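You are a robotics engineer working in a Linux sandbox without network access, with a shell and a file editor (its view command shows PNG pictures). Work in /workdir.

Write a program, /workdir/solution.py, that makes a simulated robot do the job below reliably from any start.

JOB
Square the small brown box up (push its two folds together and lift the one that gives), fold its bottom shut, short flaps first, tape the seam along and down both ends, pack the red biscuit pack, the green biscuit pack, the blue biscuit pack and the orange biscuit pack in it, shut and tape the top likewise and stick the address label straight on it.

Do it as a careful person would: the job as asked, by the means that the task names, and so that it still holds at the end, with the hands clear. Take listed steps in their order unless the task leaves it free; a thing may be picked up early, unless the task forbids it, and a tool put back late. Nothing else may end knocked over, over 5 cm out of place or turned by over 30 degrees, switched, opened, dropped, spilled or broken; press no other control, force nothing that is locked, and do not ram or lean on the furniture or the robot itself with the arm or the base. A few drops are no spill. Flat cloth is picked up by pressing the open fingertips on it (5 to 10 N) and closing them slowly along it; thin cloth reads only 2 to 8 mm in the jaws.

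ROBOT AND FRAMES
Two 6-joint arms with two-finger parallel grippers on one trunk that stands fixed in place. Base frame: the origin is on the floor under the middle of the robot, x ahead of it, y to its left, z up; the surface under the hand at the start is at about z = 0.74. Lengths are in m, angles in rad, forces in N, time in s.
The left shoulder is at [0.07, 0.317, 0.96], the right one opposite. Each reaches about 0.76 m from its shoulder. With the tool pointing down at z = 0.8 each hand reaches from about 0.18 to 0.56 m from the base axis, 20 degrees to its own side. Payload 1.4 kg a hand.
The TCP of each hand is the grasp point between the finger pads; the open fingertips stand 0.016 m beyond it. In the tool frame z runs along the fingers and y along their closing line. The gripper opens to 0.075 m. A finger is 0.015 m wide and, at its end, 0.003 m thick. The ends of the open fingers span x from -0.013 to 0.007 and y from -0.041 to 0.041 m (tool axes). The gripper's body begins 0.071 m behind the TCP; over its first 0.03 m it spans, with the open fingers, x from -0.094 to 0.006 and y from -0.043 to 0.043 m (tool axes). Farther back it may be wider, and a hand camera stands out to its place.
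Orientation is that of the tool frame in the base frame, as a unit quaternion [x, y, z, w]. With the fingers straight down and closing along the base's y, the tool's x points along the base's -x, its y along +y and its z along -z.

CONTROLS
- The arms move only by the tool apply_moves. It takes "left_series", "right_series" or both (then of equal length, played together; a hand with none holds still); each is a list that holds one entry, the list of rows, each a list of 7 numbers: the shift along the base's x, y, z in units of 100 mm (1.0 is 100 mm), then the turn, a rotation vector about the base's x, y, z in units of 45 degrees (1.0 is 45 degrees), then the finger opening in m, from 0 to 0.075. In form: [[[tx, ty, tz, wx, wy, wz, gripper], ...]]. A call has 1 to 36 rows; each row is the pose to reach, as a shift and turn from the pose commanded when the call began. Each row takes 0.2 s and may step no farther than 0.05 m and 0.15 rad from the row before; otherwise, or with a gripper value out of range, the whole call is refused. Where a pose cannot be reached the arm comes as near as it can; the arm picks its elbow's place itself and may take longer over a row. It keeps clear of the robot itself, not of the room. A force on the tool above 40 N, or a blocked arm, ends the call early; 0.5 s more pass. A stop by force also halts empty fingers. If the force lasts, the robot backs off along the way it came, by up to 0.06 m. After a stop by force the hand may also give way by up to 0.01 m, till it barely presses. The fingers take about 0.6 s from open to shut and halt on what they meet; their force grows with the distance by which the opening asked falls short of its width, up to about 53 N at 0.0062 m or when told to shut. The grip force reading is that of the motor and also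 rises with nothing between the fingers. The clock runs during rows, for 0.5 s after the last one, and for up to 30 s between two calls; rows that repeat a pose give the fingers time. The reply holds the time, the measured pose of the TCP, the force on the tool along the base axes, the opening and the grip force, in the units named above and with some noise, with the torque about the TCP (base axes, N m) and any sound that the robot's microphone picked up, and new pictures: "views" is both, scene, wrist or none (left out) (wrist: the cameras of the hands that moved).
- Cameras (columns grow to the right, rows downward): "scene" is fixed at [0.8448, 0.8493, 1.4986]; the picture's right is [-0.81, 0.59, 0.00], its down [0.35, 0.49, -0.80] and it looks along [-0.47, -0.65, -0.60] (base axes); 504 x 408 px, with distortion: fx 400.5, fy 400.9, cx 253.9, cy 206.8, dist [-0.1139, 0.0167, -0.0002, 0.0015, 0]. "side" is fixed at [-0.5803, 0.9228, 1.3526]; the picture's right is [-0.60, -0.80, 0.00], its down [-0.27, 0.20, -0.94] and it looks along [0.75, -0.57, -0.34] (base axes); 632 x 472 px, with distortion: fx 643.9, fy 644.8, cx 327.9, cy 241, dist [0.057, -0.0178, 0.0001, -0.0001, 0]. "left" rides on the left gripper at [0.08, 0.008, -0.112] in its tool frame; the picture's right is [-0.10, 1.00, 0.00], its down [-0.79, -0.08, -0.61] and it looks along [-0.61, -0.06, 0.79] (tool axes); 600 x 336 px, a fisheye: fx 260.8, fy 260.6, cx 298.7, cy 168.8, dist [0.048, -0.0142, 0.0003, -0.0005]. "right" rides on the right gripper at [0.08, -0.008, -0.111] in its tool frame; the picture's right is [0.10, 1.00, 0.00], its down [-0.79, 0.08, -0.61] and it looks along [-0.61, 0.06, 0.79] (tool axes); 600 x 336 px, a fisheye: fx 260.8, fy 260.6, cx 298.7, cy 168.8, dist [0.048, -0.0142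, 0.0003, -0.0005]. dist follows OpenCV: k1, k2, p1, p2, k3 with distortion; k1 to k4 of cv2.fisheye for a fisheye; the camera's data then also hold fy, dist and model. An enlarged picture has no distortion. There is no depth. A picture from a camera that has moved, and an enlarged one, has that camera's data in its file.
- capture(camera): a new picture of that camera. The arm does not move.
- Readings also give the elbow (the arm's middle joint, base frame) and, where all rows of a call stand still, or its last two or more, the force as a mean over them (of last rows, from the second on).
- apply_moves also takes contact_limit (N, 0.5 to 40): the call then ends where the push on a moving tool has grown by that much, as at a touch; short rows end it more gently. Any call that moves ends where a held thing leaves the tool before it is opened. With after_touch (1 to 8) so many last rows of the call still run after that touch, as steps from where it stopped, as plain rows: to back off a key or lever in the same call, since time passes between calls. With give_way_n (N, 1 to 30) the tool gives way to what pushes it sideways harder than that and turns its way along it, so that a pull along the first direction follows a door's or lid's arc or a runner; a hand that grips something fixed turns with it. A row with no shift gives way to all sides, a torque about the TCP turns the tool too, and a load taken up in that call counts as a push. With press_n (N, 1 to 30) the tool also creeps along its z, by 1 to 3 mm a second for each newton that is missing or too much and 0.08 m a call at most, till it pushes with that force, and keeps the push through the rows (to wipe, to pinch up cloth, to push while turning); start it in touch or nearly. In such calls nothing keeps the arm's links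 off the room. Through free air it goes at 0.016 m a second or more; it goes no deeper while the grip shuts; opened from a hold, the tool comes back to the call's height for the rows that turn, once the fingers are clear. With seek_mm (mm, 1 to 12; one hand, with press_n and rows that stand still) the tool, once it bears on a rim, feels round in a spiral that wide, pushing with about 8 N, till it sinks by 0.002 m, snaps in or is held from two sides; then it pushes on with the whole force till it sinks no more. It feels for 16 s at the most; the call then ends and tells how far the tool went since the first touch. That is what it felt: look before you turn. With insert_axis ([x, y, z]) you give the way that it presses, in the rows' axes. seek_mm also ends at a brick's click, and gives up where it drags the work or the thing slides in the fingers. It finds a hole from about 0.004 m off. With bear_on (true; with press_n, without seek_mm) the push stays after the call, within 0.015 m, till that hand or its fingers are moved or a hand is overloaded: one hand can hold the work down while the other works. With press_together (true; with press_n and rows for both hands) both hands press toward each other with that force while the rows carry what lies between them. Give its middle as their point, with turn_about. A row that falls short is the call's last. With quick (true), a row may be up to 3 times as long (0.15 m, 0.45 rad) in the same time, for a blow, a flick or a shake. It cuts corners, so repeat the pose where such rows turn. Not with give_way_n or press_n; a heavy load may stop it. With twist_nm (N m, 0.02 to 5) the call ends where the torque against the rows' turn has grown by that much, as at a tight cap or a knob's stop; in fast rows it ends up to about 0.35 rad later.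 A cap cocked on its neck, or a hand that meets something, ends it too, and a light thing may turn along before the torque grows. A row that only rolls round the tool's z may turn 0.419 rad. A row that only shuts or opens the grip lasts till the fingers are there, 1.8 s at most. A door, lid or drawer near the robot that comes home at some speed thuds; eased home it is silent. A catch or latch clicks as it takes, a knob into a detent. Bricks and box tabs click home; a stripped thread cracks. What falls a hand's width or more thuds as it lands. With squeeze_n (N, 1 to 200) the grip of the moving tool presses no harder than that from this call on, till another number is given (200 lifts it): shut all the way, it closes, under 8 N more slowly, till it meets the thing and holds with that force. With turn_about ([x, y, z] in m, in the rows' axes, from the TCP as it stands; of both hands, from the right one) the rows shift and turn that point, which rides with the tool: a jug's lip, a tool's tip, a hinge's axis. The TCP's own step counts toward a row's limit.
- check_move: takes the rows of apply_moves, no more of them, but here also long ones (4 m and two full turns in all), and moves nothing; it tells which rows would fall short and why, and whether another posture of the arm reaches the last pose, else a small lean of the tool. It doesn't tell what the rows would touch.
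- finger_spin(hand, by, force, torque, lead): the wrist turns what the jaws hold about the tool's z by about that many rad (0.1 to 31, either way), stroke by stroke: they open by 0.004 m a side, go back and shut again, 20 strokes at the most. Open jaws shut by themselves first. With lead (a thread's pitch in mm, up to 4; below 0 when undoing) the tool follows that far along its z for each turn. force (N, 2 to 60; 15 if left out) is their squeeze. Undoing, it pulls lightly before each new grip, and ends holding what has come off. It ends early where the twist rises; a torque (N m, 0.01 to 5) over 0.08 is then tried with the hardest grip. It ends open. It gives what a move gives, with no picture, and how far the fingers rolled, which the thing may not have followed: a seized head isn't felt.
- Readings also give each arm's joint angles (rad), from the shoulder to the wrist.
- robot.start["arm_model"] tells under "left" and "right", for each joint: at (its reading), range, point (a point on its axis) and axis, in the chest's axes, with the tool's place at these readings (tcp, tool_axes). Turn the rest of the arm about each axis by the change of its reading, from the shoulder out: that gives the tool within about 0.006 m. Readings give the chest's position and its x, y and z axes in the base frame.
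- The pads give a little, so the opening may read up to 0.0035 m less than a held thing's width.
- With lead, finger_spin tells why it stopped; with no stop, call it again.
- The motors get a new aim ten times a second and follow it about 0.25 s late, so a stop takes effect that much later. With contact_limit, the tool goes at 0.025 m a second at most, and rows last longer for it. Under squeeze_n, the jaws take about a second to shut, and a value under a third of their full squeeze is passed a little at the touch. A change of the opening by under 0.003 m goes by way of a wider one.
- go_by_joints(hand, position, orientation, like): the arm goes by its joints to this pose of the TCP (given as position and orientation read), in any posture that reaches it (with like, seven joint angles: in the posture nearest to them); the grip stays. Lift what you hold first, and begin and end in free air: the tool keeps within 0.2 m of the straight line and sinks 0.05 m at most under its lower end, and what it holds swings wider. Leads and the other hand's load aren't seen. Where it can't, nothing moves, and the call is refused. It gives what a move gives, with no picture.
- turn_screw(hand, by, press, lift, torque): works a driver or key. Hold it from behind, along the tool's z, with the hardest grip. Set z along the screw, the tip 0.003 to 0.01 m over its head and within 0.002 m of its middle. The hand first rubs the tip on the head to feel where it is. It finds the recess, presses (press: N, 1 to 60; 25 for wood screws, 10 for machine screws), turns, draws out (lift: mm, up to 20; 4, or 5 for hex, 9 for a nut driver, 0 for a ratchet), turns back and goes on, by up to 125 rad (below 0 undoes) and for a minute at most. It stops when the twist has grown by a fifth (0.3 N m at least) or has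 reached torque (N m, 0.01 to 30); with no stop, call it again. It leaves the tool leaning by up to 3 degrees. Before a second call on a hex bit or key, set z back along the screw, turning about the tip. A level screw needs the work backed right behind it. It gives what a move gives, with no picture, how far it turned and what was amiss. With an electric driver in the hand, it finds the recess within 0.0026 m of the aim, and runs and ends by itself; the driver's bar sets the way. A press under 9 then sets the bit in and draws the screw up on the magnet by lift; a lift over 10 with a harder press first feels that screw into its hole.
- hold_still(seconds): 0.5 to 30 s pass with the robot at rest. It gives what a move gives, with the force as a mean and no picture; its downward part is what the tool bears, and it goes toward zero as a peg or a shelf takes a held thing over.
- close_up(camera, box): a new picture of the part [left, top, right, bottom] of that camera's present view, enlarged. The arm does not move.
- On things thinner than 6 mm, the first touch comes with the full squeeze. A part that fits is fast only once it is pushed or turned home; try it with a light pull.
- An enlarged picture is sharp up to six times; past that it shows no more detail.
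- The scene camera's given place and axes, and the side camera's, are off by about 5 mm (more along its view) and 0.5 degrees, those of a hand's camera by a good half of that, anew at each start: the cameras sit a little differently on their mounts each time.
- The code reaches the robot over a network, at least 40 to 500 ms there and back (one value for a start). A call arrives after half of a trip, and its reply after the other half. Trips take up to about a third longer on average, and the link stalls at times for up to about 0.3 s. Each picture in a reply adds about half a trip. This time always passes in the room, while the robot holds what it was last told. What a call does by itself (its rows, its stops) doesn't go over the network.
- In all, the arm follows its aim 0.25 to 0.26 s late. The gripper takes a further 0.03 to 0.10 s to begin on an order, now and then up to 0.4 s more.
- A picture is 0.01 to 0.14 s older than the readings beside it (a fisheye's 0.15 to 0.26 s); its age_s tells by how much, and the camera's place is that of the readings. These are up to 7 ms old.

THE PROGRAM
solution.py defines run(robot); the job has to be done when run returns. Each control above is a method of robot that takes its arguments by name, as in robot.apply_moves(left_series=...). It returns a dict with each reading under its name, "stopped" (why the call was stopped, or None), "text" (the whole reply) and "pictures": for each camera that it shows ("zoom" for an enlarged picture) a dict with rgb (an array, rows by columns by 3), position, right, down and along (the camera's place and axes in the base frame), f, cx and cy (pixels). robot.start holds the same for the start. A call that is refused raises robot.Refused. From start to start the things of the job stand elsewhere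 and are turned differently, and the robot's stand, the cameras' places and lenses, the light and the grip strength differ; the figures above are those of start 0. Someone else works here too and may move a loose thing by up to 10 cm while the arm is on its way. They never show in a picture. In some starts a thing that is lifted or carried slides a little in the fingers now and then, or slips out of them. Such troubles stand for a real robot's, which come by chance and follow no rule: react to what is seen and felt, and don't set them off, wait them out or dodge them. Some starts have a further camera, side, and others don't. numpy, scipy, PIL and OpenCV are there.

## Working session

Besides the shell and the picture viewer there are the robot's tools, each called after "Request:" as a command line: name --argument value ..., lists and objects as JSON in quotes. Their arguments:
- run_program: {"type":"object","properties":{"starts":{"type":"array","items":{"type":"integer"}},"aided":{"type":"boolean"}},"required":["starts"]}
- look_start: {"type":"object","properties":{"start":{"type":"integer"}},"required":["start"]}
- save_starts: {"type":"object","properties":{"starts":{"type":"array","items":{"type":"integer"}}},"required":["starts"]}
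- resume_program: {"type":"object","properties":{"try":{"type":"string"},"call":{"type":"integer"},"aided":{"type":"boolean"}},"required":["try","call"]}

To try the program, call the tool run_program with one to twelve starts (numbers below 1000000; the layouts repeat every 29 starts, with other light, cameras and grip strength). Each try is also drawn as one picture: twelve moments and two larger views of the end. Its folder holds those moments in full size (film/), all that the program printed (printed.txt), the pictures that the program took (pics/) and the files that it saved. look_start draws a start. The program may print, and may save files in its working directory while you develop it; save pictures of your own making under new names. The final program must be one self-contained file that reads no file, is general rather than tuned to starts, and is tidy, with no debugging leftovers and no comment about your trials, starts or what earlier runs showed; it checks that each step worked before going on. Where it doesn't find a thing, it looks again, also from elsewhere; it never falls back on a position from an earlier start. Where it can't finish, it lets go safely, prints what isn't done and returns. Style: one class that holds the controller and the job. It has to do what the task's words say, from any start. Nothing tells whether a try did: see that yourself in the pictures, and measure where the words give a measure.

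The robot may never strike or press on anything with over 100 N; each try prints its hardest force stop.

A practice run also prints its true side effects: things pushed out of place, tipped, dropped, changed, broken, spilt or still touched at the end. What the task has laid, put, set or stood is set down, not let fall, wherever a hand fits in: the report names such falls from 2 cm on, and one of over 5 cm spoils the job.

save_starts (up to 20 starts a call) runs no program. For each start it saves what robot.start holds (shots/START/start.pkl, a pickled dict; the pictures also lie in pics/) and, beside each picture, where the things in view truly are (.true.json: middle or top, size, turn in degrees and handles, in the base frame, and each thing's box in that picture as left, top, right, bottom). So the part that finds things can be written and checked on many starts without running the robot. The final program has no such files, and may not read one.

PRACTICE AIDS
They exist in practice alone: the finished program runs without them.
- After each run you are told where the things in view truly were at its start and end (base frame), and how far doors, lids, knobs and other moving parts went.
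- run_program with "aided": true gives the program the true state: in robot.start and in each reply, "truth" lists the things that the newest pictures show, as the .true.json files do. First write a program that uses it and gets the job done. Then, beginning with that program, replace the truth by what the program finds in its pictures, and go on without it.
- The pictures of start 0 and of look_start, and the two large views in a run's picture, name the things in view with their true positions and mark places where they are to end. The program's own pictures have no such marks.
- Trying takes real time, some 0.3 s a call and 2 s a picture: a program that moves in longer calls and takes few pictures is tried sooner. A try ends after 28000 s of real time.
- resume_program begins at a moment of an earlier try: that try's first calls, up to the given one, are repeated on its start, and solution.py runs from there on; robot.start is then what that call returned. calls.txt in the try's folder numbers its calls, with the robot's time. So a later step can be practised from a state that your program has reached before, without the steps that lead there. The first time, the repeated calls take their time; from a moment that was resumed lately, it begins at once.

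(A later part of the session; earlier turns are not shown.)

```bash
cd /workdir; cat dev.py res.sh l.sh ed.py show.py refit.py
```

```text
"""development wrapper: log, truth, saved pictures, checkpoints"""
import sys,os,pickle,builtins,json,time,traceback,copy
sys.path.insert(0,'/workdir')
import numpy as np,cv2
from packer import *
np.set_printoptions(precision=3,suppress=True,linewidth=200)
N='small brown box'
def log(*a):
    with open('log.txt','a') as f:builtins.print(*a,file=f)
def pack_shot(sh):
    d={k:v for k,v in sh.items() if k not in('rgb','work')};d['png']=cv2.imencode('.png',sh['rgb'])[1];return d
def unpack_shot(d):
    d=dict(d);d['rgb']=cv2.imdecode(d.pop('png'),1);return d
def records(f):
    with open(f,'rb') as f:
        while True:
            try:yield pickle.load(f)
            except EOFError:return
def kabsch(A,B):
    a,b=A.mean(0),B.mean(0);U,S,V=np.linalg.svd((B-b).T@(A-a));R=U@np.diag([1,1,np.linalg.det(U@V)])@V
    return R,b-R@a
def r0(v,k=1):return '['+' '.join(f'{x*k:.0f}' for x in v)+']'
def r1(v,k=1):return '['+' '.join(f'{x*k:.1f}' for x in v)+']'
def true_box(T):
    th=[(180-v['now'] if 'back' in n else v['now']) for n,v in T.items() if n.endswith(' wall')]
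    th=th[0] if th else 90
    e=np.array([cos(th),sin(th),0]);n=np.array([sin(th),-cos(th),0])
    W={'front':-.075*e-.00175*EY,'back':.075*e+.00175*EY,'right':.11*EX+.00175*n,'left':-.11*EX-.00175*n};A=[];B=[]
    for w,c in W.items():
        k=N if w=='front' else f'{N} {w} wall'
        if k in T:A.append(c);B.append(T[k]['centre'])
        for f,sg in(('bottom',1),('top',-1)):
            k=f'{N} {w} {f} flap'
            if k in T:A.append(c+sg*UP*(.048 if w in('front','back') else .0445));B.append(T[k]['pivot'])
    if len(A)<3:return None
    R,c=kabsch(np.array(A),np.array(B))
    return c,R,th,' '.join(f"{n[16].upper()}{n.split()[4][0]}={v['now']:.0f}" for n,v in sorted(T.items()) if n.endswith('flap'))
TRUE={'gun':'red tape gun','feeder':'address label','label':'address label',**{c:c+' biscuit pack' for c in Packer.PACKS}}
class Dev(Packer):
    n=0;verbose=True
    def __init__(s,robot,resume=None):
        if resume:
            d=[d for d in records(f'/workdir/runs/{resume[0]}/ckpt.pkl') if d['n']==resume[1]][-1]
            s.__dict__.update(d);s.robot=robot;s.reply=robot.start;s.fresh={}
        else:
            s.T={t['name']:t for t in robot.start.get('truth') or []};s.fresh={};super().__init__(robot)
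    def checkpoint(s):
        with open('ckpt.pkl','ab') as f:pickle.dump(dict({k:v for k,v in s.__dict__.items() if k not in('robot','fresh')},n=s.n),f)
    def call(s,control,**k):
        r=super().call(control,**k);s.n+=1
        if control not in('capture','close_up'):s.fresh={}
        if r.get('truth'):s.fresh.update({t['name']:t for t in r['truth']});s.T.update(s.fresh)
        extra=[l for l in r['text'].split('\n') if l and not l.startswith(('time','left_','right_','chest','left joints','right joints','stops so far'))]
        if extra and control not in('capture','close_up'):log(f'  [{s.n}] TEXT',str(extra)[:230])
        return r
    def picture(s,*a,**k):
        sh=super().picture(*a,**k);sh['n']=s.n
        with open('shots.pkl','ab') as f:pickle.dump((pack_shot(sh),s.fresh),f)
        return sh
    def versus(s,name):
        k=s.known[name];t=s.fresh.get(TRUE.get(name,name))
        if name=='box':
            b=true_box(s.fresh);me=f'at {r0(k[:3],1e3)} ypr {r0(k[3:6])} rack {k[6]:.0f} up {r0(k[7:11])}'
            if not b:return me
            return f'{me} | err {r0(k[:3]-b[0],1e3)} yaw {wrap(k[3]-heading(b[1][:,0])-90,180):.1f} th {b[2]:.0f} {b[3]}'
        me=f'at {r0(k[:3],1e3)} ypr {r0(k[3:6])}'
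        if not t:return me
        p,R=s.placed(name)
        if name=='gun':
            H=np.array(t['handles'][0]);return f'{me} | err {r1(p-H,1e3)} c {r1((t["centre"]-p)@R,1e3)}'
        return f'{me} | err {r1(p-t["centre"],1e3)} yaw {wrap(heading(R[:,0])-t["yaw"]-90*(name!="pack board"),180):.1f} tilt {t.get("tilt")}'
    def find(s,shots,name,*a,**k):
        before=(dict(s.known),s.doubt.copy(),dict(s.things));t=time.process_time();s.best=0
        r=super().find(shots,name,*a,**k)
        with open('finds.pkl','ab') as f:pickle.dump(dict(n=s.n,name=name,shots=[x['n'] for x in shots],a=a,before=before,known=s.known,slots=s.slots,things=dict(s.things),r=r),f)
        log(f'  [{s.n}] find {name} {"".join(x["name"][0] for x in shots)} {r:.2f}'+('' if r else f' (best {s.best:.2f})')+f' {time.process_time()-t:.0f}s',s.versus(name))
        return r
    def fit(s,shots,names,least=0):
        r=super().fit(shots,names,least);s.best=max(getattr(s,'best',0),r)
        if len(names)>1:log(f'  [{s.n}] fit {shots[0]["name"]} {r:.2f}')
        return r
    def move(s,left=None,right=None,**k):
        try:super().move(left,right,**k)
        finally:
            f=next(f for f in reversed(traceback.extract_stack()[:-1]) if f.name not in('move','go','both','swing','<lambda>'))
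            o=[]
            for a,w in zip(s.arms,(left,right)):
                if w is not None:
                    p,R=s.pose(a);m=s.inverse(a,*a.aim[:2])[1]
                    o.append(f'{a.name[0].upper()} {r0(p,1e3)} e{r0(p-a.aim[0],1e3)} {norm(turn_of(R@a.aim[1].T)):.0f}° w{s.width(a)*1e3:.0f} F{r0(s.reply[a.name+"_contact_force"])}'+(f' m{m:.2f}' if m<.03 else ''))
            with open('moves.txt','a') as g:builtins.print(f'[{s.n}] {f.name}:{f.lineno}',*o,file=g)
    def check_tape(s):
        try:super().check_tape()
        finally:log('  tape contrast',getattr(s,'contrast',None))
    stage=0
    def dev_run(s,until=99,skip=()):
        steps=s.steps()
        try:
            while s.stage<min(len(steps),until):
                st=steps[s.stage];s.checkpoint();log(f'== {s.stage} {st.__name__} call {s.n} t={s.reply["time"]:.0f}')
                if s.stage not in skip:st()
                s.stage+=1
            s.checkpoint();log(f'== end call {s.n} t={s.reply["time"]:.0f}')
        except Exception as e:
            log('FAILED',repr(e),[f'{f.name}:{f.lineno}' for f in traceback.extract_tb(e.__traceback__)][1:]);print('FAILED',repr(e))
            s.checkpoint()
            for c in s.fixed:s.picture(c,s.known['box'][:3] if 'box' in s.known else None,.3)
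#!/bin/bash
# res.sh run call [until] [extra python]
cat > /workdir/solution.py <<E
import sys
sys.path.insert(0,'/workdir')
from dev import *
def run(robot):
    s=Dev(robot,('$1',$2));${4:-pass};s.dev_run(${3:-99})
E
#!/bin/bash
# l.sh run : compact log
for r in /workdir/runs/$1*; do echo "### $r"; grep -v "heard: rip" $r/log.txt | cut -c1-${2:-170}; done
import glob
def rep(a,b,n=1):
    hits=[f for f in sorted(glob.glob('/workdir/src/*.py')) if a in open(f).read()]
    c=sum(open(f).read().count(a) for f in hits)
    assert c==n,(c,a[:70])
    for f in hits:
        s=open(f).read();open(f,'w').write(s.replace(a,b))
def fn(name,new):
    """replace a whole method"""
    import re
    for f in sorted(glob.glob('/workdir/src/*.py')):
        s=open(f).read();m=re.search(r'^    def '+name+r'\(.*?(?=^    (?:def |@|# -----)|^\S|\Z)',s,re.S|re.M)
        if m:
            open(f,'w').write(s[:m.start()]+(new.strip('\n')+'\n\n' if new.strip() else '')+s[m.end():]);return
    raise KeyError(name)
"""show.py run n [n..] : overlay of finds at those call numbers (or raw shots with r-prefix)"""
import sys
from ds import *
run=glob.glob(f'/workdir/runs/{sys.argv[1]}*')[0];args=sys.argv[2:]
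cols=int(os.environ.get('C',3));w=int(os.environ.get('W',520))
S={a['n']:a for a,T in records(run+'/shots.pkl')};F=list(records(run+'/finds.pkl')) if os.path.exists(run+'/finds.pkl') else []
d=list(records(run+'/ckpt.pkl'))[-1];s=Packer.__new__(Packer);s.__dict__.update(d);ims=[]
for a in args:
    if a[0]=='r':ims.append(unpack_shot(S[int(a[1:])])['rgb']);continue
    if a=='end':ims+=[unpack_shot(S[k])['rgb'] for k in sorted(S)[-len(s.fixed):]];continue
    f=[f for f in F if f['n']==int(a)][-1];s.known,s.things,s.slots=f['known'],f['things'],f['slots']
    ims+=[overlay(s,unpack_shot(S[k]),[f['name']],2) for k in f['shots']]
mont(ims,min(cols,len(ims)),w)
"""refit.py run name : redo the finds of a run with the present code"""
import sys
from ds import *
run=glob.glob(f'/workdir/runs/{sys.argv[1]}*')[0];os.makedirs('/tmp/rf',exist_ok=True);os.chdir('/tmp/rf')
S={a['n']:(a,T) for a,T in records(f'{run}/shots.pkl')};d=list(records(f'{run}/ckpt.pkl'))[-1];ims=[]
for f in records(f'{run}/finds.pkl'):
    if f['name'] not in sys.argv[2:] and str(f['n']) not in sys.argv[2:]:continue
    s=Dev.__new__(Dev);s.__dict__.update(d);s.known,s.doubt,s.things=f['before'];s.slots=f['slots'];s.fresh=S[f['shots'][-1]][1]
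    sh=[unpack_shot(S[k][0]) for k in f['shots']];s.best=0;r=Packer.find(s,sh,f['name'],*f['a'])
    print(f['n'],f['name'],f'{f["r"]:.2f} -> {r:.2f} ({s.best:.2f})',s.versus(f['name'])[:150])
    if str(f['n']) in sys.argv[2:]:ims+=[overlay(s,x,[f['name']],2) for x in sh]
if ims:mont(ims,int(os.environ.get('C',3)),int(os.environ.get('W',560)))
```

```bash
cd /workdir && cat mock.py ds.py; ./l.sh 059 200 | tail -70; cat runs/059*/moves.txt | tail -75
```

```text
"""dry run: perfect tracking, stubbed vision, clearance checks. usage: mock.py start..."""
import sys,os,shutil
from ds import *
os.makedirs('/tmp/mock',exist_ok=True);os.chdir('/tmp/mock')
class Rob(FakeRobot):
    class Refused(Exception):pass
def sdf(P,solid):
    m,A,size=solid;_,Nn,D=Packer.prism(size);return ((P[:,:3]-m)@A@Nn.T-D).max(1)-P[:,3]
class Mock(Packer):
    def __init__(s,n):
        s.T=full_truth(n);s.t=0;s.warn={};s.held=None;s.q={};s.calls=0;s.pics=0
        s.K=truth_known(s.T);super().__init__(Rob(n))
    def joints(s,a):return s.q.get(a.name,super().joints(a))
    def width(s,a):
        f=[f.name for f in traceback.extract_stack()]
        return .05 if 'fill' in f else .022 if any('gun' in x or x=='tape_seam' for x in f) else .0004 if 'take_label' in f else .003
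    def call(s,control,**k):
        s.calls+=1;s.t+=.7
        for a in s.arms:
            ser=k.get(a.name+'_series')
            if ser:n=len(ser[0]);assert 1<=n<=36
        if control=='apply_moves':s.t+=.2*n
        s.reply=dict(s.reply,stopped=None,text='snap');return s.reply
    def sync(s,a,p,R):
        q0=s.joints(a);super().sync(a,p,R);q=s.inverse(a,p,R)[0]
        for x in np.linspace(q0,q,8):s.q[a.name]=x;s.check(a,.075)
    def command(s,a,p,R,g,F):
        E=s.easy(a,p,R,.02);ln=norm(turn_of(E[1]@R.T));s.q[a.name],m=s.inverse(a,*E)
        if ln>3:s.note(a,'lean',-ln/1000)
        e=norm(s.forward(a,s.q[a.name],s.known)[0]-p)
        if m<0.01:s.note(a,'margin j%d'%(np.argmin(np.minimum(s.q[a.name]-s.LOW,s.HIGH-s.q[a.name]))+1),m)
        if e>.003:s.note(a,'reach',-e)
        s.check(a,g);return super().command(a,p,R,g,F)
    def note(s,a,what,v):
        st=[f for f in traceback.extract_stack() if f.filename.endswith('packer.py') and f.name not in('move','go','both','swing','<lambda>','<listcomp>','sync')]
        key=(s.stage,f'{st[-1].name}:{st[-1].lineno}',a.name[0],what);s.warn[key]=min(v,s.warn.get(key,9))
    def check(s,a,g):
        B=s.body(a,s.joints(a),g);o=s.arms[a.side>0];O=s.body(o,s.joints(o),o.aim[2])
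        d=(norm(B[:,None,:3]-O[None,:,:3])-B[:,None,3]-O[None,:,3]).min()
        if d<.012:s.note(a,'arms',d)
        d=(B[:,1]-B[:,3]).min()-(s.K['tape board'][1]-.25)
        if d<.03:s.note(a,'wall',d)
        d=(B[:,2]-B[:,3])[B[:,0]>.24].min(initial=9)-.74
        if d<-.012:s.note(a,'table',d)
        d=np.maximum(np.maximum(.61+.4*(B[:,2]-.74)-B[:,0],abs(B[:,1]-.1)-.27)-B[:,3],B[:,2]-B[:,3]-1.005).min()
        if d<0:s.note(a,'leaflet',d)
        H=B[:-30];d=(np.maximum(H[:,0]-.13,H[:,2]-.89)-H[:,3]).min()
        if d<0:s.note(a,'slab',d)
        tips=norm(B[:,:3]-s.pose(a)[0])<.06
        for n in s.things:
            if 'board' in n or n=='label':continue
            if n==s.held and a.load:
                P=s.outline([(s.carried(a)[0]+s.carried(a)[1]@np.array(p[0]),s.carried(a)[1],p[1]) for p in s.SHAPES[n]])[0];P=np.c_[P,0*P[:,0]]
                for m in s.things:
                    if m!=n and m!='label':
                        d=min(sdf(P,x).min() for x in s.solids(m,s.known))
                        if d<(.004 if 'board' not in m else -.004):s.note(a,f'held {n}/{m}',d)
                d=(norm(P[:,None,:3]-O[None,:,:3])-O[None,:,3]).min()
                if d<.01:s.note(a,f'held {n}/arm',d)
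                if P[:,1].min()<s.K['tape board'][1]-.23:s.note(a,f'held {n}/wall',P[:,1].min()-s.K['tape board'][1]+.25)
                continue
            if n==s.held or n=='box' and s.name in s.BOXBUSY:continue
            d=min(sdf(B[~tips] if n=='box' or n in s.name or n in s.PACKS and s.name=='fill' or n=='feeder' and s.name=='take_label' else B,x).min() for x in s.solids(n,s.known))
            if d<.004:s.note(a,n,d)
    BOXBUSY='slide square stand_up fold_shorts fold_longs turn_across turn_along lay_down set_upright'
    def grasped(s,a,n,*k):s.held=n;super().grasped(a,n,*k)
    def let_go(s,a,o):
        m,f=s.carried(a);s.expect(s.held,m,0,f);s.held=None;super().let_go(a,o)
    def shots(s,c,*a,**k):s.t+=1+.5*len(c);s.pics+=len(c);return []
    def fit(s,*a):return .9
    def find(s,shots,name,*a):
        if s.stage==0:
            k=s.K[name].copy()
            if name=='box':k[4]=0
            s.known[name]=k
        return .9
    def opened(s,*a):return True
seen={}
for n in map(int,sys.argv[1:]):
    m=Mock(n)
    try:
        for m.stage,st in enumerate(m.steps()):m.name=st.__name__;st()
    except Exception:traceback.print_exc(-3)
    for k,v in m.warn.items():seen.setdefault(k,[]).append(f'{n}:{v*(57 if "margin" in k[3] else 1000):.0f}')
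for k in sorted(seen,key=lambda k:k[0]):
    if not(k[3]=='gun' and k[1][:6] in('grab_g','let_go') or k[0]==15 and 'box' in k[3] or k[1][:4]=='roll' and k[3].startswith('held gun/b')):
        v=sorted(seen[k],key=lambda x:float(x.split(':')[1]));print(*k,f'x{len(v)}',' '.join(v[:4]))
from dev import *
import glob
def dataset(run):
    return [(unpack_shot(a),T) for a,T in records(f'/workdir/runs/{run}/shots.pkl')]
def mont(ims,cols,w,path='/workdir/pics/a.png'):
    ims=[cv2.resize(im,(w,int(w*im.shape[0]/im.shape[1])),interpolation=cv2.INTER_AREA if im.shape[1]>w else cv2.INTER_CUBIC) for im in ims]
    h=max(i.shape[0] for i in ims);ims=[np.pad(i,((0,h-i.shape[0]),(0,0),(0,0))) for i in ims]
    ims+=[np.zeros_like(ims[0])]*(-len(ims)%cols)
    cv2.imwrite(path,np.vstack([np.hstack(ims[i:i+cols]) for i in range(0,len(ims),cols)])[...,::-1])
class FakeRobot:
    def __init__(s,n): s.start=pickle.load(open(f'/workdir/shots/{n}/start.pkl','rb'))
def truth_known(T):
    """my parameters from the truth of a flat start"""
    K={}
    f=np.array(T['small brown box']['centre']);b=np.array(T['small brown box back wall']['centre']);v=b-f
    K['box']=[*(f+b)[:2]/2,.7462,T['small brown box']['yaw']+90+(180 if abs(wrap(heading(v)-T['small brown box']['yaw']))>90 else 0),-90,0,-88]+[0]*8
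    for c in Packer.PACKS:t=T[c+' biscuit pack'];K[c]=[*t['centre'],wrap(t['yaw']-90,180),0,0]
    t=T['pack board'];K['pack board']=[*t['centre'],wrap(t['yaw'],180),0,0]
    t=T['tape board'];K['tape board']=[*t['centre'],wrap(t['yaw']+90,180),0,0]
    t=T['address label'];K['feeder']=[*t['centre'],wrap(t['yaw']+90,180),0,0]
    t=T['red tape gun'];H=np.array(t['handles'][0]);K['gun']=[*H,heading(t['centre']-H)-10.3,0,0]
    return {k:np.array(v,float) for k,v in K.items()}
def overlay(s,shot,names,k=1,shade=True):
    im=shot['rgb'].copy();s.edges(shot)
    if shade:im[shot['work']['clear']==0]=(im[shot['work']['clear']==0]*.6+[0,0,80]).astype(np.uint8)
    im=cv2.resize(im,None,fx=k,fy=k,interpolation=cv2.INTER_CUBIC)
    v=s.linear(shot,names,names)
    if len(v.pixel)<3:return im
    miss,st=s.misses(v,0,2.5)
    for p,ok in zip(v.pixel,(st>.25)&(abs(miss)<1.6)):
        cv2.circle(im,tuple(np.round(((p+.5)*k-.5)*16).astype(int).tolist()),12*k,(0,255,255) if ok else (255,0,0),-1,cv2.LINE_AA,4)
    return im

def start_truth(n):
    T={}
    for f in glob.glob(f'/workdir/shots/{n}/pics/*.true.json'):T.update({t['name']:t for t in json.load(open(f))['things']})
    return T
def full_truth(n):
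    T=start_truth(n)
    if n in(0,3,7,9,10):
        for a,t in records(f'/workdir/runs/056_start{n}/shots.pkl'):
            for k in t:T.setdefault(k,t[k])
    L=np.array(T['address label']['centre']);y=T['address label']['yaw'];Q=rz(y+90)
    T.setdefault('tape board',{'centre':L*FLAT+Q@[-.045,.08,.744],'yaw':y})
    T.setdefault('red tape gun',{'centre':L*FLAT+Q@[-.046,.162,.777],'handles':[L*FLAT+Q@[-.138,.137,.777]]})
    P=[T[c+' biscuit pack'] for c in Packer.PACKS]
    T.setdefault('pack board',{'centre':np.mean([p['centre'] for p in P],0)*FLAT+.744*UP,'yaw':np.mean([p['yaw'] for p in P])-90})
    return T
def found(run,n,i=0):
    run=glob.glob(f'/workdir/runs/{run}*')[0]
    S={a['n']:a for a,T in records(f'{run}/shots.pkl')};f=[f for f in records(f'{run}/finds.pkl') if f['n']==n][-1]
    d=list(records(f'{run}/ckpt.pkl'))[-1];s=Packer.__new__(Packer);s.__dict__.update(d);s.known,s.things,s.slots=f['known'],f['things'],f['slots']
    return s,[unpack_shot(S[k]) for k in f['shots']],f
### /workdir/runs/059_start3
== 15 fill call 293 t=496
  [297] find red l 0.80 0s at [390 400 767] ypr [16 -0 -0] | err [1.5 0.9 -0.0] yaw 0.3 tilt 0
  [305] find box sr 0.80 1s at [402 28 790] ypr [-0 0 -0] rack 0 up [-0 0 -0 -1] | err [2 -1 0] yaw -0.0 th 90 Bb=90 Bt=0 Fb=90 Ft=-0 Lb=90 Lt=1 Rt=0
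  [307] find red l 0.70 0s at [397 73 966] ypr [-1 -0 0] | err [2.3 1.9 -0.4] yaw 0.6 tilt 8
  [315] find red sl 0.78 0s at [437 84 767] ypr [-1 -0 -0] | err [0.6 2.3 0.6] yaw 1.7 tilt 0
  [318] find green l 0.86 0s at [481 434 767] ypr [19 -0 -0] | err [3.1 1.1 -0.2] yaw 0.2 tilt 0
  [326] find box sr 0.78 1s at [402 28 790] ypr [-0 0 -0] rack -0 up [-0 0 -0 -0] | err [2 -1 -0] yaw -0.0 th 90 Bb=90 Bt=0 Ft=-0 Lt=1 Rb=90 Rt=0
  [328] find green l 0.76 0s at [394 -21 973] ypr [0 0 1] | err [2.3 -0.4 -1.5] yaw 0.0 tilt 3
  [336] find green sl 0.84 0s at [437 -20 765] ypr [4 -0 -1] | err [1.9 0.4 -1.5] yaw -0.0 tilt 0
  [339] find blue l 0.79 0s at [339 536 767] ypr [23 -0 0] | err [1.1 3.4 -0.1] yaw 0.6 tilt 0
  [347] find box sr 0.81 1s at [402 27 790] ypr [-0 0 -0] rack -1 up [-0 0 -0 -0] | err [2 -2 -0] yaw 0.0 th 90 Bb=90 Bt=0 Fb=90 Ft=-0 Lt=1 Rt=0
  [349] find blue l 0.73 0s at [397 73 966] ypr [-0 -0 0] | err [1.8 0.8 -0.4] yaw 1.2 tilt 8
  [357] find blue sl 0.84 0s at [382 83 767] ypr [-1 -0 -0] | err [1.8 1.5 0.8] yaw 0.4 tilt 0
  [360] find orange l 0.83 0s at [430 570 767] ypr [25 -0 -0] | err [2.9 2.5 -0.0] yaw 0.4 tilt 0
  [368] find box sr 0.79 1s at [402 26 790] ypr [-1 0 -0] rack -1 up [-0 0 -0 0] | err [2 -2 -0] yaw -0.0 th 90 Bb=90 Bt=0 Ft=-0 Lt=1 Rb=90 Rt=0
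  [370] find orange l 0.74 0s at [395 -21 974] ypr [0 -0 1] | err [2.8 0.3 -0.9] yaw 1.1 tilt 3
  [378] find orange sl 0.91 0s at [375 -24 766] ypr [-1 0 -1] | err [1.4 1.1 -0.3] yaw -0.1 tilt 0
== 16 fold_shorts call 378 t=633
  [383] find box slr 0.85 1s at [400 30 790] ypr [-1 0 -0] rack -1 up [-1 0 -0 -0] | err [2 3 -0] yaw 0.1 th 90 Bb=90 Bt=0 Ft=-0 Lb=90 Lt=1 Rb=90 Rt=0
  [391] find box slr 0.75 2s at [400 27 790] ypr [-2 0 -0] rack -1 up [-3 62 2 62] | err [2 -0 0] yaw -0.2 th 90 Bb=90 Bt=0 Fb=90 Ft=-0 Lb=90 Lt=62 Rb=90 Rt=62
== 17 fold_longs call 391 t=655
  [399] find box slr 0.84 1s at [396 18 789] ypr [26 -0 -0] rack -0 up [-2 62 3 62] | err [1 0 -1] yaw -0.1 th 90 Bb=90 Bt=0 Fb=90 Ft=-2 Lb=90 Lt=62 Rt=62
  [410] find box slr 0.80 1s at [426 1 790] ypr [52 -0 -0] rack -0 up [53 88 2 89] | err [1 1 -0] yaw 0.5 th 90 Bb=90 Bt=0 Fb=90 Ft=53 Lb=90 Lt=87 Rt=88
  [419] find box slr 0.81 1s at [427 8 789] ypr [55 -0 0] rack 0 up [29 90 91 91] | err [1 0 -1] yaw -0.0 th 90 Bb=90 Bt=90 Fb=90 Ft=30 Lb=90 Lt=90 Rt=90
  [427] find box slr 0.69 1s at [427 4 790] ypr [55 0 0] rack 1 up [89 88 89 88] | err [1 -3 -0] yaw 0.4 th 90 Bb=90 Bt=90 Fb=90 Ft=90 Lb=90 Lt=90 Rt=90
== 18 fetch_gun call 427 t=729
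  [432] find gun sr 0.73 2s at [355 -427 777] ypr [71 0 -0] | err [0.3 -5.7 0.0] c [98.6 20.1 0.0]
  [438] find gun sr 0.70 0s at [359 -425 880] ypr [1 1 1] | err [4.2 -3.3 2.1] c [95.5 21.3 -3.5]
  [443] find gun sr 0.68 0s at [481 -209 1130] ypr [1 0 1] | err [0.5 0.9 3.4] c [97.0 17.0 0.3]
== 19 tape_seam call 443 t=759
  [448] find gun slr 0.56 1s at [587 -105 1084] ypr [1 -1 0] | err [0.1 0.8 3.0] c [97.1 17.2 0.9]
  [479] TEXT ['heard: snap, rip']
  [482] TEXT ['heard: snap, rip']
== 20 leave_gun call 484 t=824
  [485] TEXT ['heard: snap']
  [491] find gun sr 0.67 0s at [363 -428 877] ypr [-0 0 1] | err [3.3 -4.4 -0.1] c [97.5 20.6 -2.8]
  [498] find gun sr 0.72 2s at [358 -427 777] ypr [72 -0 0] | err [0.4 -5.4 0.1] c [99.2 19.6 -0.1]
== 21 check_tape call 500 t=860
  [504] find box slr 0.80 1s at [426 8 790] ypr [55 -0 0] rack -0 up [89 89 89 89] | err [1 0 -0] yaw -0.1 th 90 Bt=90 Ft=90 Lb=90 Lt=90 Rt=90
  tape contrast [ 0.498  0.459  0.424  0.381  0.391  0.362  0.404 -0.01  -0.009]
FAILED RuntimeError('the tape does not cover the seam') ['check_tape:93', 'check_tape:1189']
[379] ready:969 L [378 172 940] e[-0 -0 -2] 1° w0 F[8 1 -0] R [376 -121 943] e[3 -1 0] 1° w0 F[-2 -2 1]
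[384] fold_shorts:975 L [373 176 881] e[-5 -1 -2] 1° w0 F[0 -2 2] R [366 -120 881] e[-5 -4 -2] 2° w0 F[0 -2 2]
[385] fold_shorts:976 L [375 103 832] e[-2 -2 6] 1° w0 F[-6 3 4] R [373 -46 832] e[1 -2 6] 1° w0 F[-6 -4 4]
[386] fold_shorts:977 L [373 115 871] e[-4 2 -5] 1° w0 F[6 -1 -1] R [373 -53 872] e[1 -0 -4] 1° w0 F[7 3 -0]
[387] fold_shorts:979 L [376 184 952] e[-2 0 -3] 2° w0 F[5 1 0] R [369 -73 951] e[-2 -1 -4] 1° w0 F[6 3 0]
[392] fold_longs:997 L [484 184 911] e[3 1 -0] 1° w45 F[-7 -2 -0] R [339 -177 956] e[-2 -4 -2] 1° w0 F[5 2 2]
[393] fold_longs:999 L [477 119 886] e[-2 0 -5] 1° w45 F[8 3 -2]
[394] fold_longs:1000 L [479 119 887] e[-1 1 -4] 1° w3 F[6 3 0]
[395] tow:992 L [426 137 886] e[-8 -2 -5] 2° w3 F[4 2 -0]
[400] fold_longs:1009 R [355 48 910] e[1 -1 -0] 0° w0 F[-7 -4 0]
[401] fold_longs:1010 R [355 52 850] e[0 3 5] 1° w0 F[-7 -4 4]
[402] fold_longs:1011 L [391 123 872] e[-1 4 -5] 2° w3 F[3 1 7]
[404] fold_longs:1012 R [378 -151 968] e[1 1 0] 1° w0 F[5 2 2]
[405] fold_longs:1013 L [384 120 863] e[-1 4 -6] 2° w3 F[4 2 7] m-0.10
[406] tow:992 L [375 89 866] e[-3 -8 -3] 3° w3 F[-2 4 0]
[411] fold_longs:1017 R [360 -95 895] e[-3 -2 -5] 2° w0 F[2 -3 3]
[412] fold_longs:1018 L [373 96 868] e[-1 10 -5] 2° w3 F[1 -2 -0] R [418 -23 853] e[3 1 1] 1° w0 F[-4 -4 7]
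[413] fold_longs:1021 R [419 -23 851] e[3 0 -0] 1° w0 F[-3 -3 9]
[414] fold_longs:1022 L [325 112 905] e[-0 1 0] 1° w30 F[3 -2 -3]
[415] fold_longs:1024 L [360 95 948] e[3 0 -1] 1° w45 F[-5 1 -2]
[420] fold_longs:1028 L [399 69 892] e[-3 4 -6] 2° w45 F[1 0 4]
[421] fold_longs:1029 L [387 44 849] e[6 7 -1] 3° w45 F[1 0 12]
[422] fold_longs:1031 R [409 -211 917] e[3 1 0] 1° w0 F[5 0 -1]
[423] fold_longs:1033 L [392 32 852] e[6 -1 -3] 1° w45 F[-1 -0 17]
[429] above:1047 R [366 -389 841] e[-3 0 -0] 1° w54 F[-5 4 1]
[433] grab_gun:1051 R [367 -390 768] e[-2 -1 -3] 1° w54 F[-0 -0 2]
[434] grab_gun:1052 R [367 -390 768] e[-2 -1 -3] 0° w22 F[-0 -1 4]
[435] fetch_gun:1094 R [370 -391 869] e[1 -2 -2] 1° w22 F[-1 -1 -6]
[440] fetch_gun:1096 R [496 -212 1094] e[1 -1 -5] 1° w22 F[1 -1 -10]
[444] tape_seam:1128 R [594 -103 1042] e[-2 -1 -1] 0° w22 F[-10 -2 -7]
[449] roll:1110 R [575 -91 988] e[1 -3 -1] 1° w22 F[2 -1 -0]
[450] roll:1110 R [558 -76 981] e[1 -1 -7] 1° w22 F[11 1 -5]
[451] roll:1110 R [556 -73 989] e[-0 -0 -4] 1° w22 F[5 0 -7]
[452] roll:1110 R [551 -73 993] e[-1 -1 -4] 1° w22 F[12 -1 -5]
[453] roll:1110 R [551 -73 1004] e[-1 -2 -5] 1° w22 F[4 -4 -10]
[454] roll:1110 R [552 -72 1014] e[-1 -1 -8] 1° w22 F[4 -4 -8]
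[455] roll:1110 R [554 -70 1026] e[1 -0 -8] 1° w22 F[4 -4 -9]
[456] roll:1110 R [554 -73 1032] e[2 -2 -6] 1° w22 F[-0 -2 -9]
[457] roll:1110 R [557 -73 1057] e[1 0 -7] 1° w22 F[0 1 -9]
[458] roll:1110 R [532 -57 1060] e[4 -2 -5] 1° w22 F[10 2 -2]
[459] roll:1110 R [528 -56 1056] e[3 -3 -7] 1° w22 F[9 2 -3]
[460] roll:1110 R [527 -52 1055] e[4 -1 -3] 1° w22 F[4 -0 0]
[461] roll:1110 R [526 -53 1055] e[4 -1 0] 1° w22 F[8 3 -1]
[462] roll:1110 R [515 -51 1053] e[2 -2 -9] 2° w22 F[8 1 0]
[463] roll:1110 R [507 -41 1053] e[3 -3 -9] 1° w22 F[8 2 2]
[464] roll:1110 R [507 -41 1053] e[3 -6 -9] 2° w22 F[6 0 5]
[465] step_aside:1121 L [454 98 889] e[5 2 -2] 2° w0 F[-7 0 -0]
[466] step_aside:1123 L [461 65 852] e[-1 3 0] 1° w0 F[0 3 13]
[467] roll:1110 R [472 -13 1055] e[5 -5 -8] 2° w22 F[6 2 2]
[468] roll:1110 R [429 18 1053] e[5 -5 -9] 2° w22 F[6 4 1]
[469] roll:1110 R [352 70 1039] e[3 -5 -12] 3° w22 F[2 -0 4]
[470] roll:1110 R [283 121 1014] e[2 -5 -13] 3° w22 F[-1 -7 -1]
[471] roll:1110 R [247 148 997] e[3 -7 -14] 3° w22 F[1 -8 -1]
[472] roll:1110 R [237 157 997] e[3 -5 -14] 2° w22 F[1 -9 -0]
[473] roll:1110 R [236 157 999] e[3 -4 -11] 2° w22 F[2 1 -4]
[474] roll:1110 R [208 176 1011] e[-0 -0 -3] 0° w22 F[0 -8 -4]
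[475] roll:1110 R [209 169 1001] e[-0 0 -10] 1° w22 F[0 8 -6]
[476] roll:1110 R [210 167 977] e[-1 1 -6] 1° w22 F[-2 1 0]
[477] roll:1110 R [213 161 972] e[-3 0 -9] 1° w22 F[-2 8 -6]
[478] roll:1110 R [215 161 974] e[-3 1 -7] 1° w22 F[-3 8 -7]
[479] roll:1110 R [216 160 967] e[-1 -1 -3] 1° w22 F[-3 3 0]
[480] roll:1110 R [216 160 954] e[0 -1 -0] 0° w22 F[-3 4 -0]
[481] roll:1110 R [216 160 940] e[-0 -0 -2] 1° w22 F[-3 4 1]
[482] roll:1110 R [237 145 957] e[-1 -0 -4] 1° w22 F[-5 9 -8]
[483] roll:1110 R [238 146 956] e[-1 -0 -7] 1° w22 F[-0 -2 -9]
[484] roll:1110 R [210 166 962] e[1 -0 -2] 0° w22 F[1 -8 -3]
[485] leave_gun:1165 R [456 -183 1144] e[2 0 -3] 1° w22 F[-5 0 -10]
[486] leave_gun:1167 L [482 85 900] e[3 -3 -1] 1° w0 F[-9 0 -0]
[488] leave_gun:1168 R [370 -393 868] e[0 -0 -2] 0° w22 F[-6 4 -5]
[492] put_gun:1060 R [368 -393 771] e[-1 2 3] 1° w22 F[1 1 1]
[493] let_go:708 R [368 -394 767] e[-1 1 -0] 1° w22 F[-2 1 4]
[494] let_go:709 R [366 -396 766] e[-3 -2 -2] 1° w55 F[-1 1 4]
[495] put_gun:1062 R [372 -399 848] e[3 -5 -0] 1° w55 F[1 -0 -3]
[499] leave_gun:1171 L [279 260 1001] e[-1 -0 1] 1° w0 F[0 -3 4]
[500] leave_gun:1172 R [278 -259 1000] e[-2 1 0] 1° w55 F[4 -2 4]
```

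```bash
cd /workdir && grep "heard" runs/059*/log.txt | tr -d "'" | sed 's/TEXT//; s/heard://' | tr '\n' ' '; echo; grep "heard" runs/057*/log.txt | tr -d "'" | sed 's/TEXT//; s/heard://' | tr '\n' ' '; echo; grep -n "roll:\|step_aside" runs/057*/moves.txt | cut -d: -f2- | cut -c1-70 | head -50; cat runs/059*/printed.txt | head; ls runs/059*
```

```text
  [452]  [ rip, snap, rip]   [453]  [ rip]   [455]  [ rip]   [462]  [ rip]   [467]  [ rip]   [468]  [ rip]   [469]  [ rip, rip, rip]   [470]  [ rip]   [479]  [ snap, rip]   [481]  [ rip]   [482]  [ snap, rip]   [485]  [ snap] 
  [186]  [ rip]   [188]  [ rip]   [189]  [ rip]   [197]  [ rip]   [202]  [ rip]   [203]  [ rip]   [204]  [ rip, rip, rip]   [205]  [ rip, rip]   [206]  [ rip]   [207]  [ rip]   [214]  [ rip]   [216]  [ rip]   [218]  [ snap] 
[182] roll:1097 R [603 -65 1048] e[4 -1 -11] 1° w22 F[11 1 -3]
[183] roll:1097 R [601 -64 1057] e[2 -2 -9] 1° w22 F[-1 -0 -10]
[184] roll:1097 R [583 -52 1057] e[3 -2 -8] 1° w22 F[11 2 -2]
[185] roll:1097 R [583 -51 1057] e[4 -1 -7] 1° w22 F[12 1 -3]
[186] roll:1097 R [578 -50 1065] e[2 -0 -4] 1° w22 F[8 -3 -8]
[187] roll:1097 R [578 -50 1071] e[2 0 -9] 1° w22 F[5 -3 -9]
[188] roll:1097 R [578 -50 1085] e[2 0 -8] 1° w22 F[4 -3 -11]
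[189] roll:1097 R [578 -50 1096] e[2 -0 -8] 1° w22 F[3 -4 -10]
[190] roll:1097 R [581 -52 1103] e[4 -3 -5] 1° w22 F[-5 -3 -8]
[191] roll:1097 R [580 -53 1133] e[0 -1 1] 1° w22 F[-12 -4 -10]
[192] roll:1097 R [581 -52 1132] e[-1 0 4] 0° w22 F[0 1 0]
[193] roll:1097 R [561 -40 1124] e[8 -3 -1] 1° w22 F[12 2 1]
[194] roll:1097 R [549 -34 1127] e[6 -1 -1] 1° w22 F[10 3 0]
[195] roll:1097 R [548 -36 1126] e[5 -1 6] 1° w22 F[9 4 1]
[196] roll:1097 R [546 -37 1126] e[4 -1 8] 2° w22 F[9 4 3]
[197] roll:1097 R [539 -34 1124] e[5 -2 -2] 1° w22 F[7 1 2]
[198] roll:1097 R [529 -27 1124] e[6 -5 -2] 1° w22 F[8 2 3]
[199] roll:1097 R [528 -23 1123] e[6 -5 -3] 2° w22 F[7 1 7]
[200] step_aside:1108 L [464 116 963] e[5 4 -2] 2° w0 F[-8 0 -2]
[201] step_aside:1110 L [474 80 925] e[-1 0 1] 1° w0 F[4 1 16]
[202] roll:1097 R [489 3 1124] e[6 -3 -3] 2° w22 F[7 2 4]
[203] roll:1097 R [446 27 1124] e[6 -4 -2] 2° w22 F[7 2 3]
[204] roll:1097 R [367 74 1111] e[5 -3 -5] 2° w22 F[5 4 3]
[205] roll:1097 R [295 117 1085] e[5 -5 -9] 2° w22 F[3 -1 4]
[206] roll:1097 R [257 142 1068] e[5 -5 -9] 2° w22 F[0 -8 -1]
[207] roll:1097 R [248 150 1068] e[5 -5 -10] 3° w22 F[2 -8 -1]
[208] roll:1097 R [246 153 1074] e[4 -4 -3] 2° w22 F[1 -7 -6]
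[209] roll:1097 R [220 168 1076] e[2 -1 -5] 1° w22 F[1 -9 -7]
[210] roll:1097 R [221 164 1077] e[1 1 -7] 1° w22 F[0 9 -3]
[211] roll:1097 R [219 160 1050] e[-3 1 -4] 1° w22 F[-1 0 0]
[212] roll:1097 R [227 156 1045] e[-3 2 -6] 1° w22 F[-1 9 -4]
[213] roll:1097 R [227 156 1044] e[-4 3 -6] 1° w22 F[-2 9 -4]
[214] roll:1097 R [229 151 1037] e[-0 -2 -4] 1° w22 F[-4 2 0]
[215] roll:1097 R [230 154 1023] e[-1 -1 -2] 1° w22 F[-4 2 -0]
[216] roll:1097 R [230 154 1014] e[-1 -2 1] 1° w22 F[-4 3 1]
[217] roll:1097 R [255 140 1026] e[1 -2 -3] 1° w22 F[-4 8 -5]
[218] roll:1097 R [273 130 1039] e[-1 0 -5] 2° w22 F[-5 3 -10]
[219] roll:1097 R [273 130 1040] e[-2 -0 -6] 1° w22 F[-1 0 -10]
[220] roll:1097 R [243 149 1044] e[2 -1 -4] 1° w22 F[0 -9 -5]
FAILED RuntimeError('the tape does not cover the seam')
calls.txt
ckpt.pkl
film
film.png
finds.pkl
log.txt
moves.txt
pics
printed.txt
shots.pkl
solution.py
```

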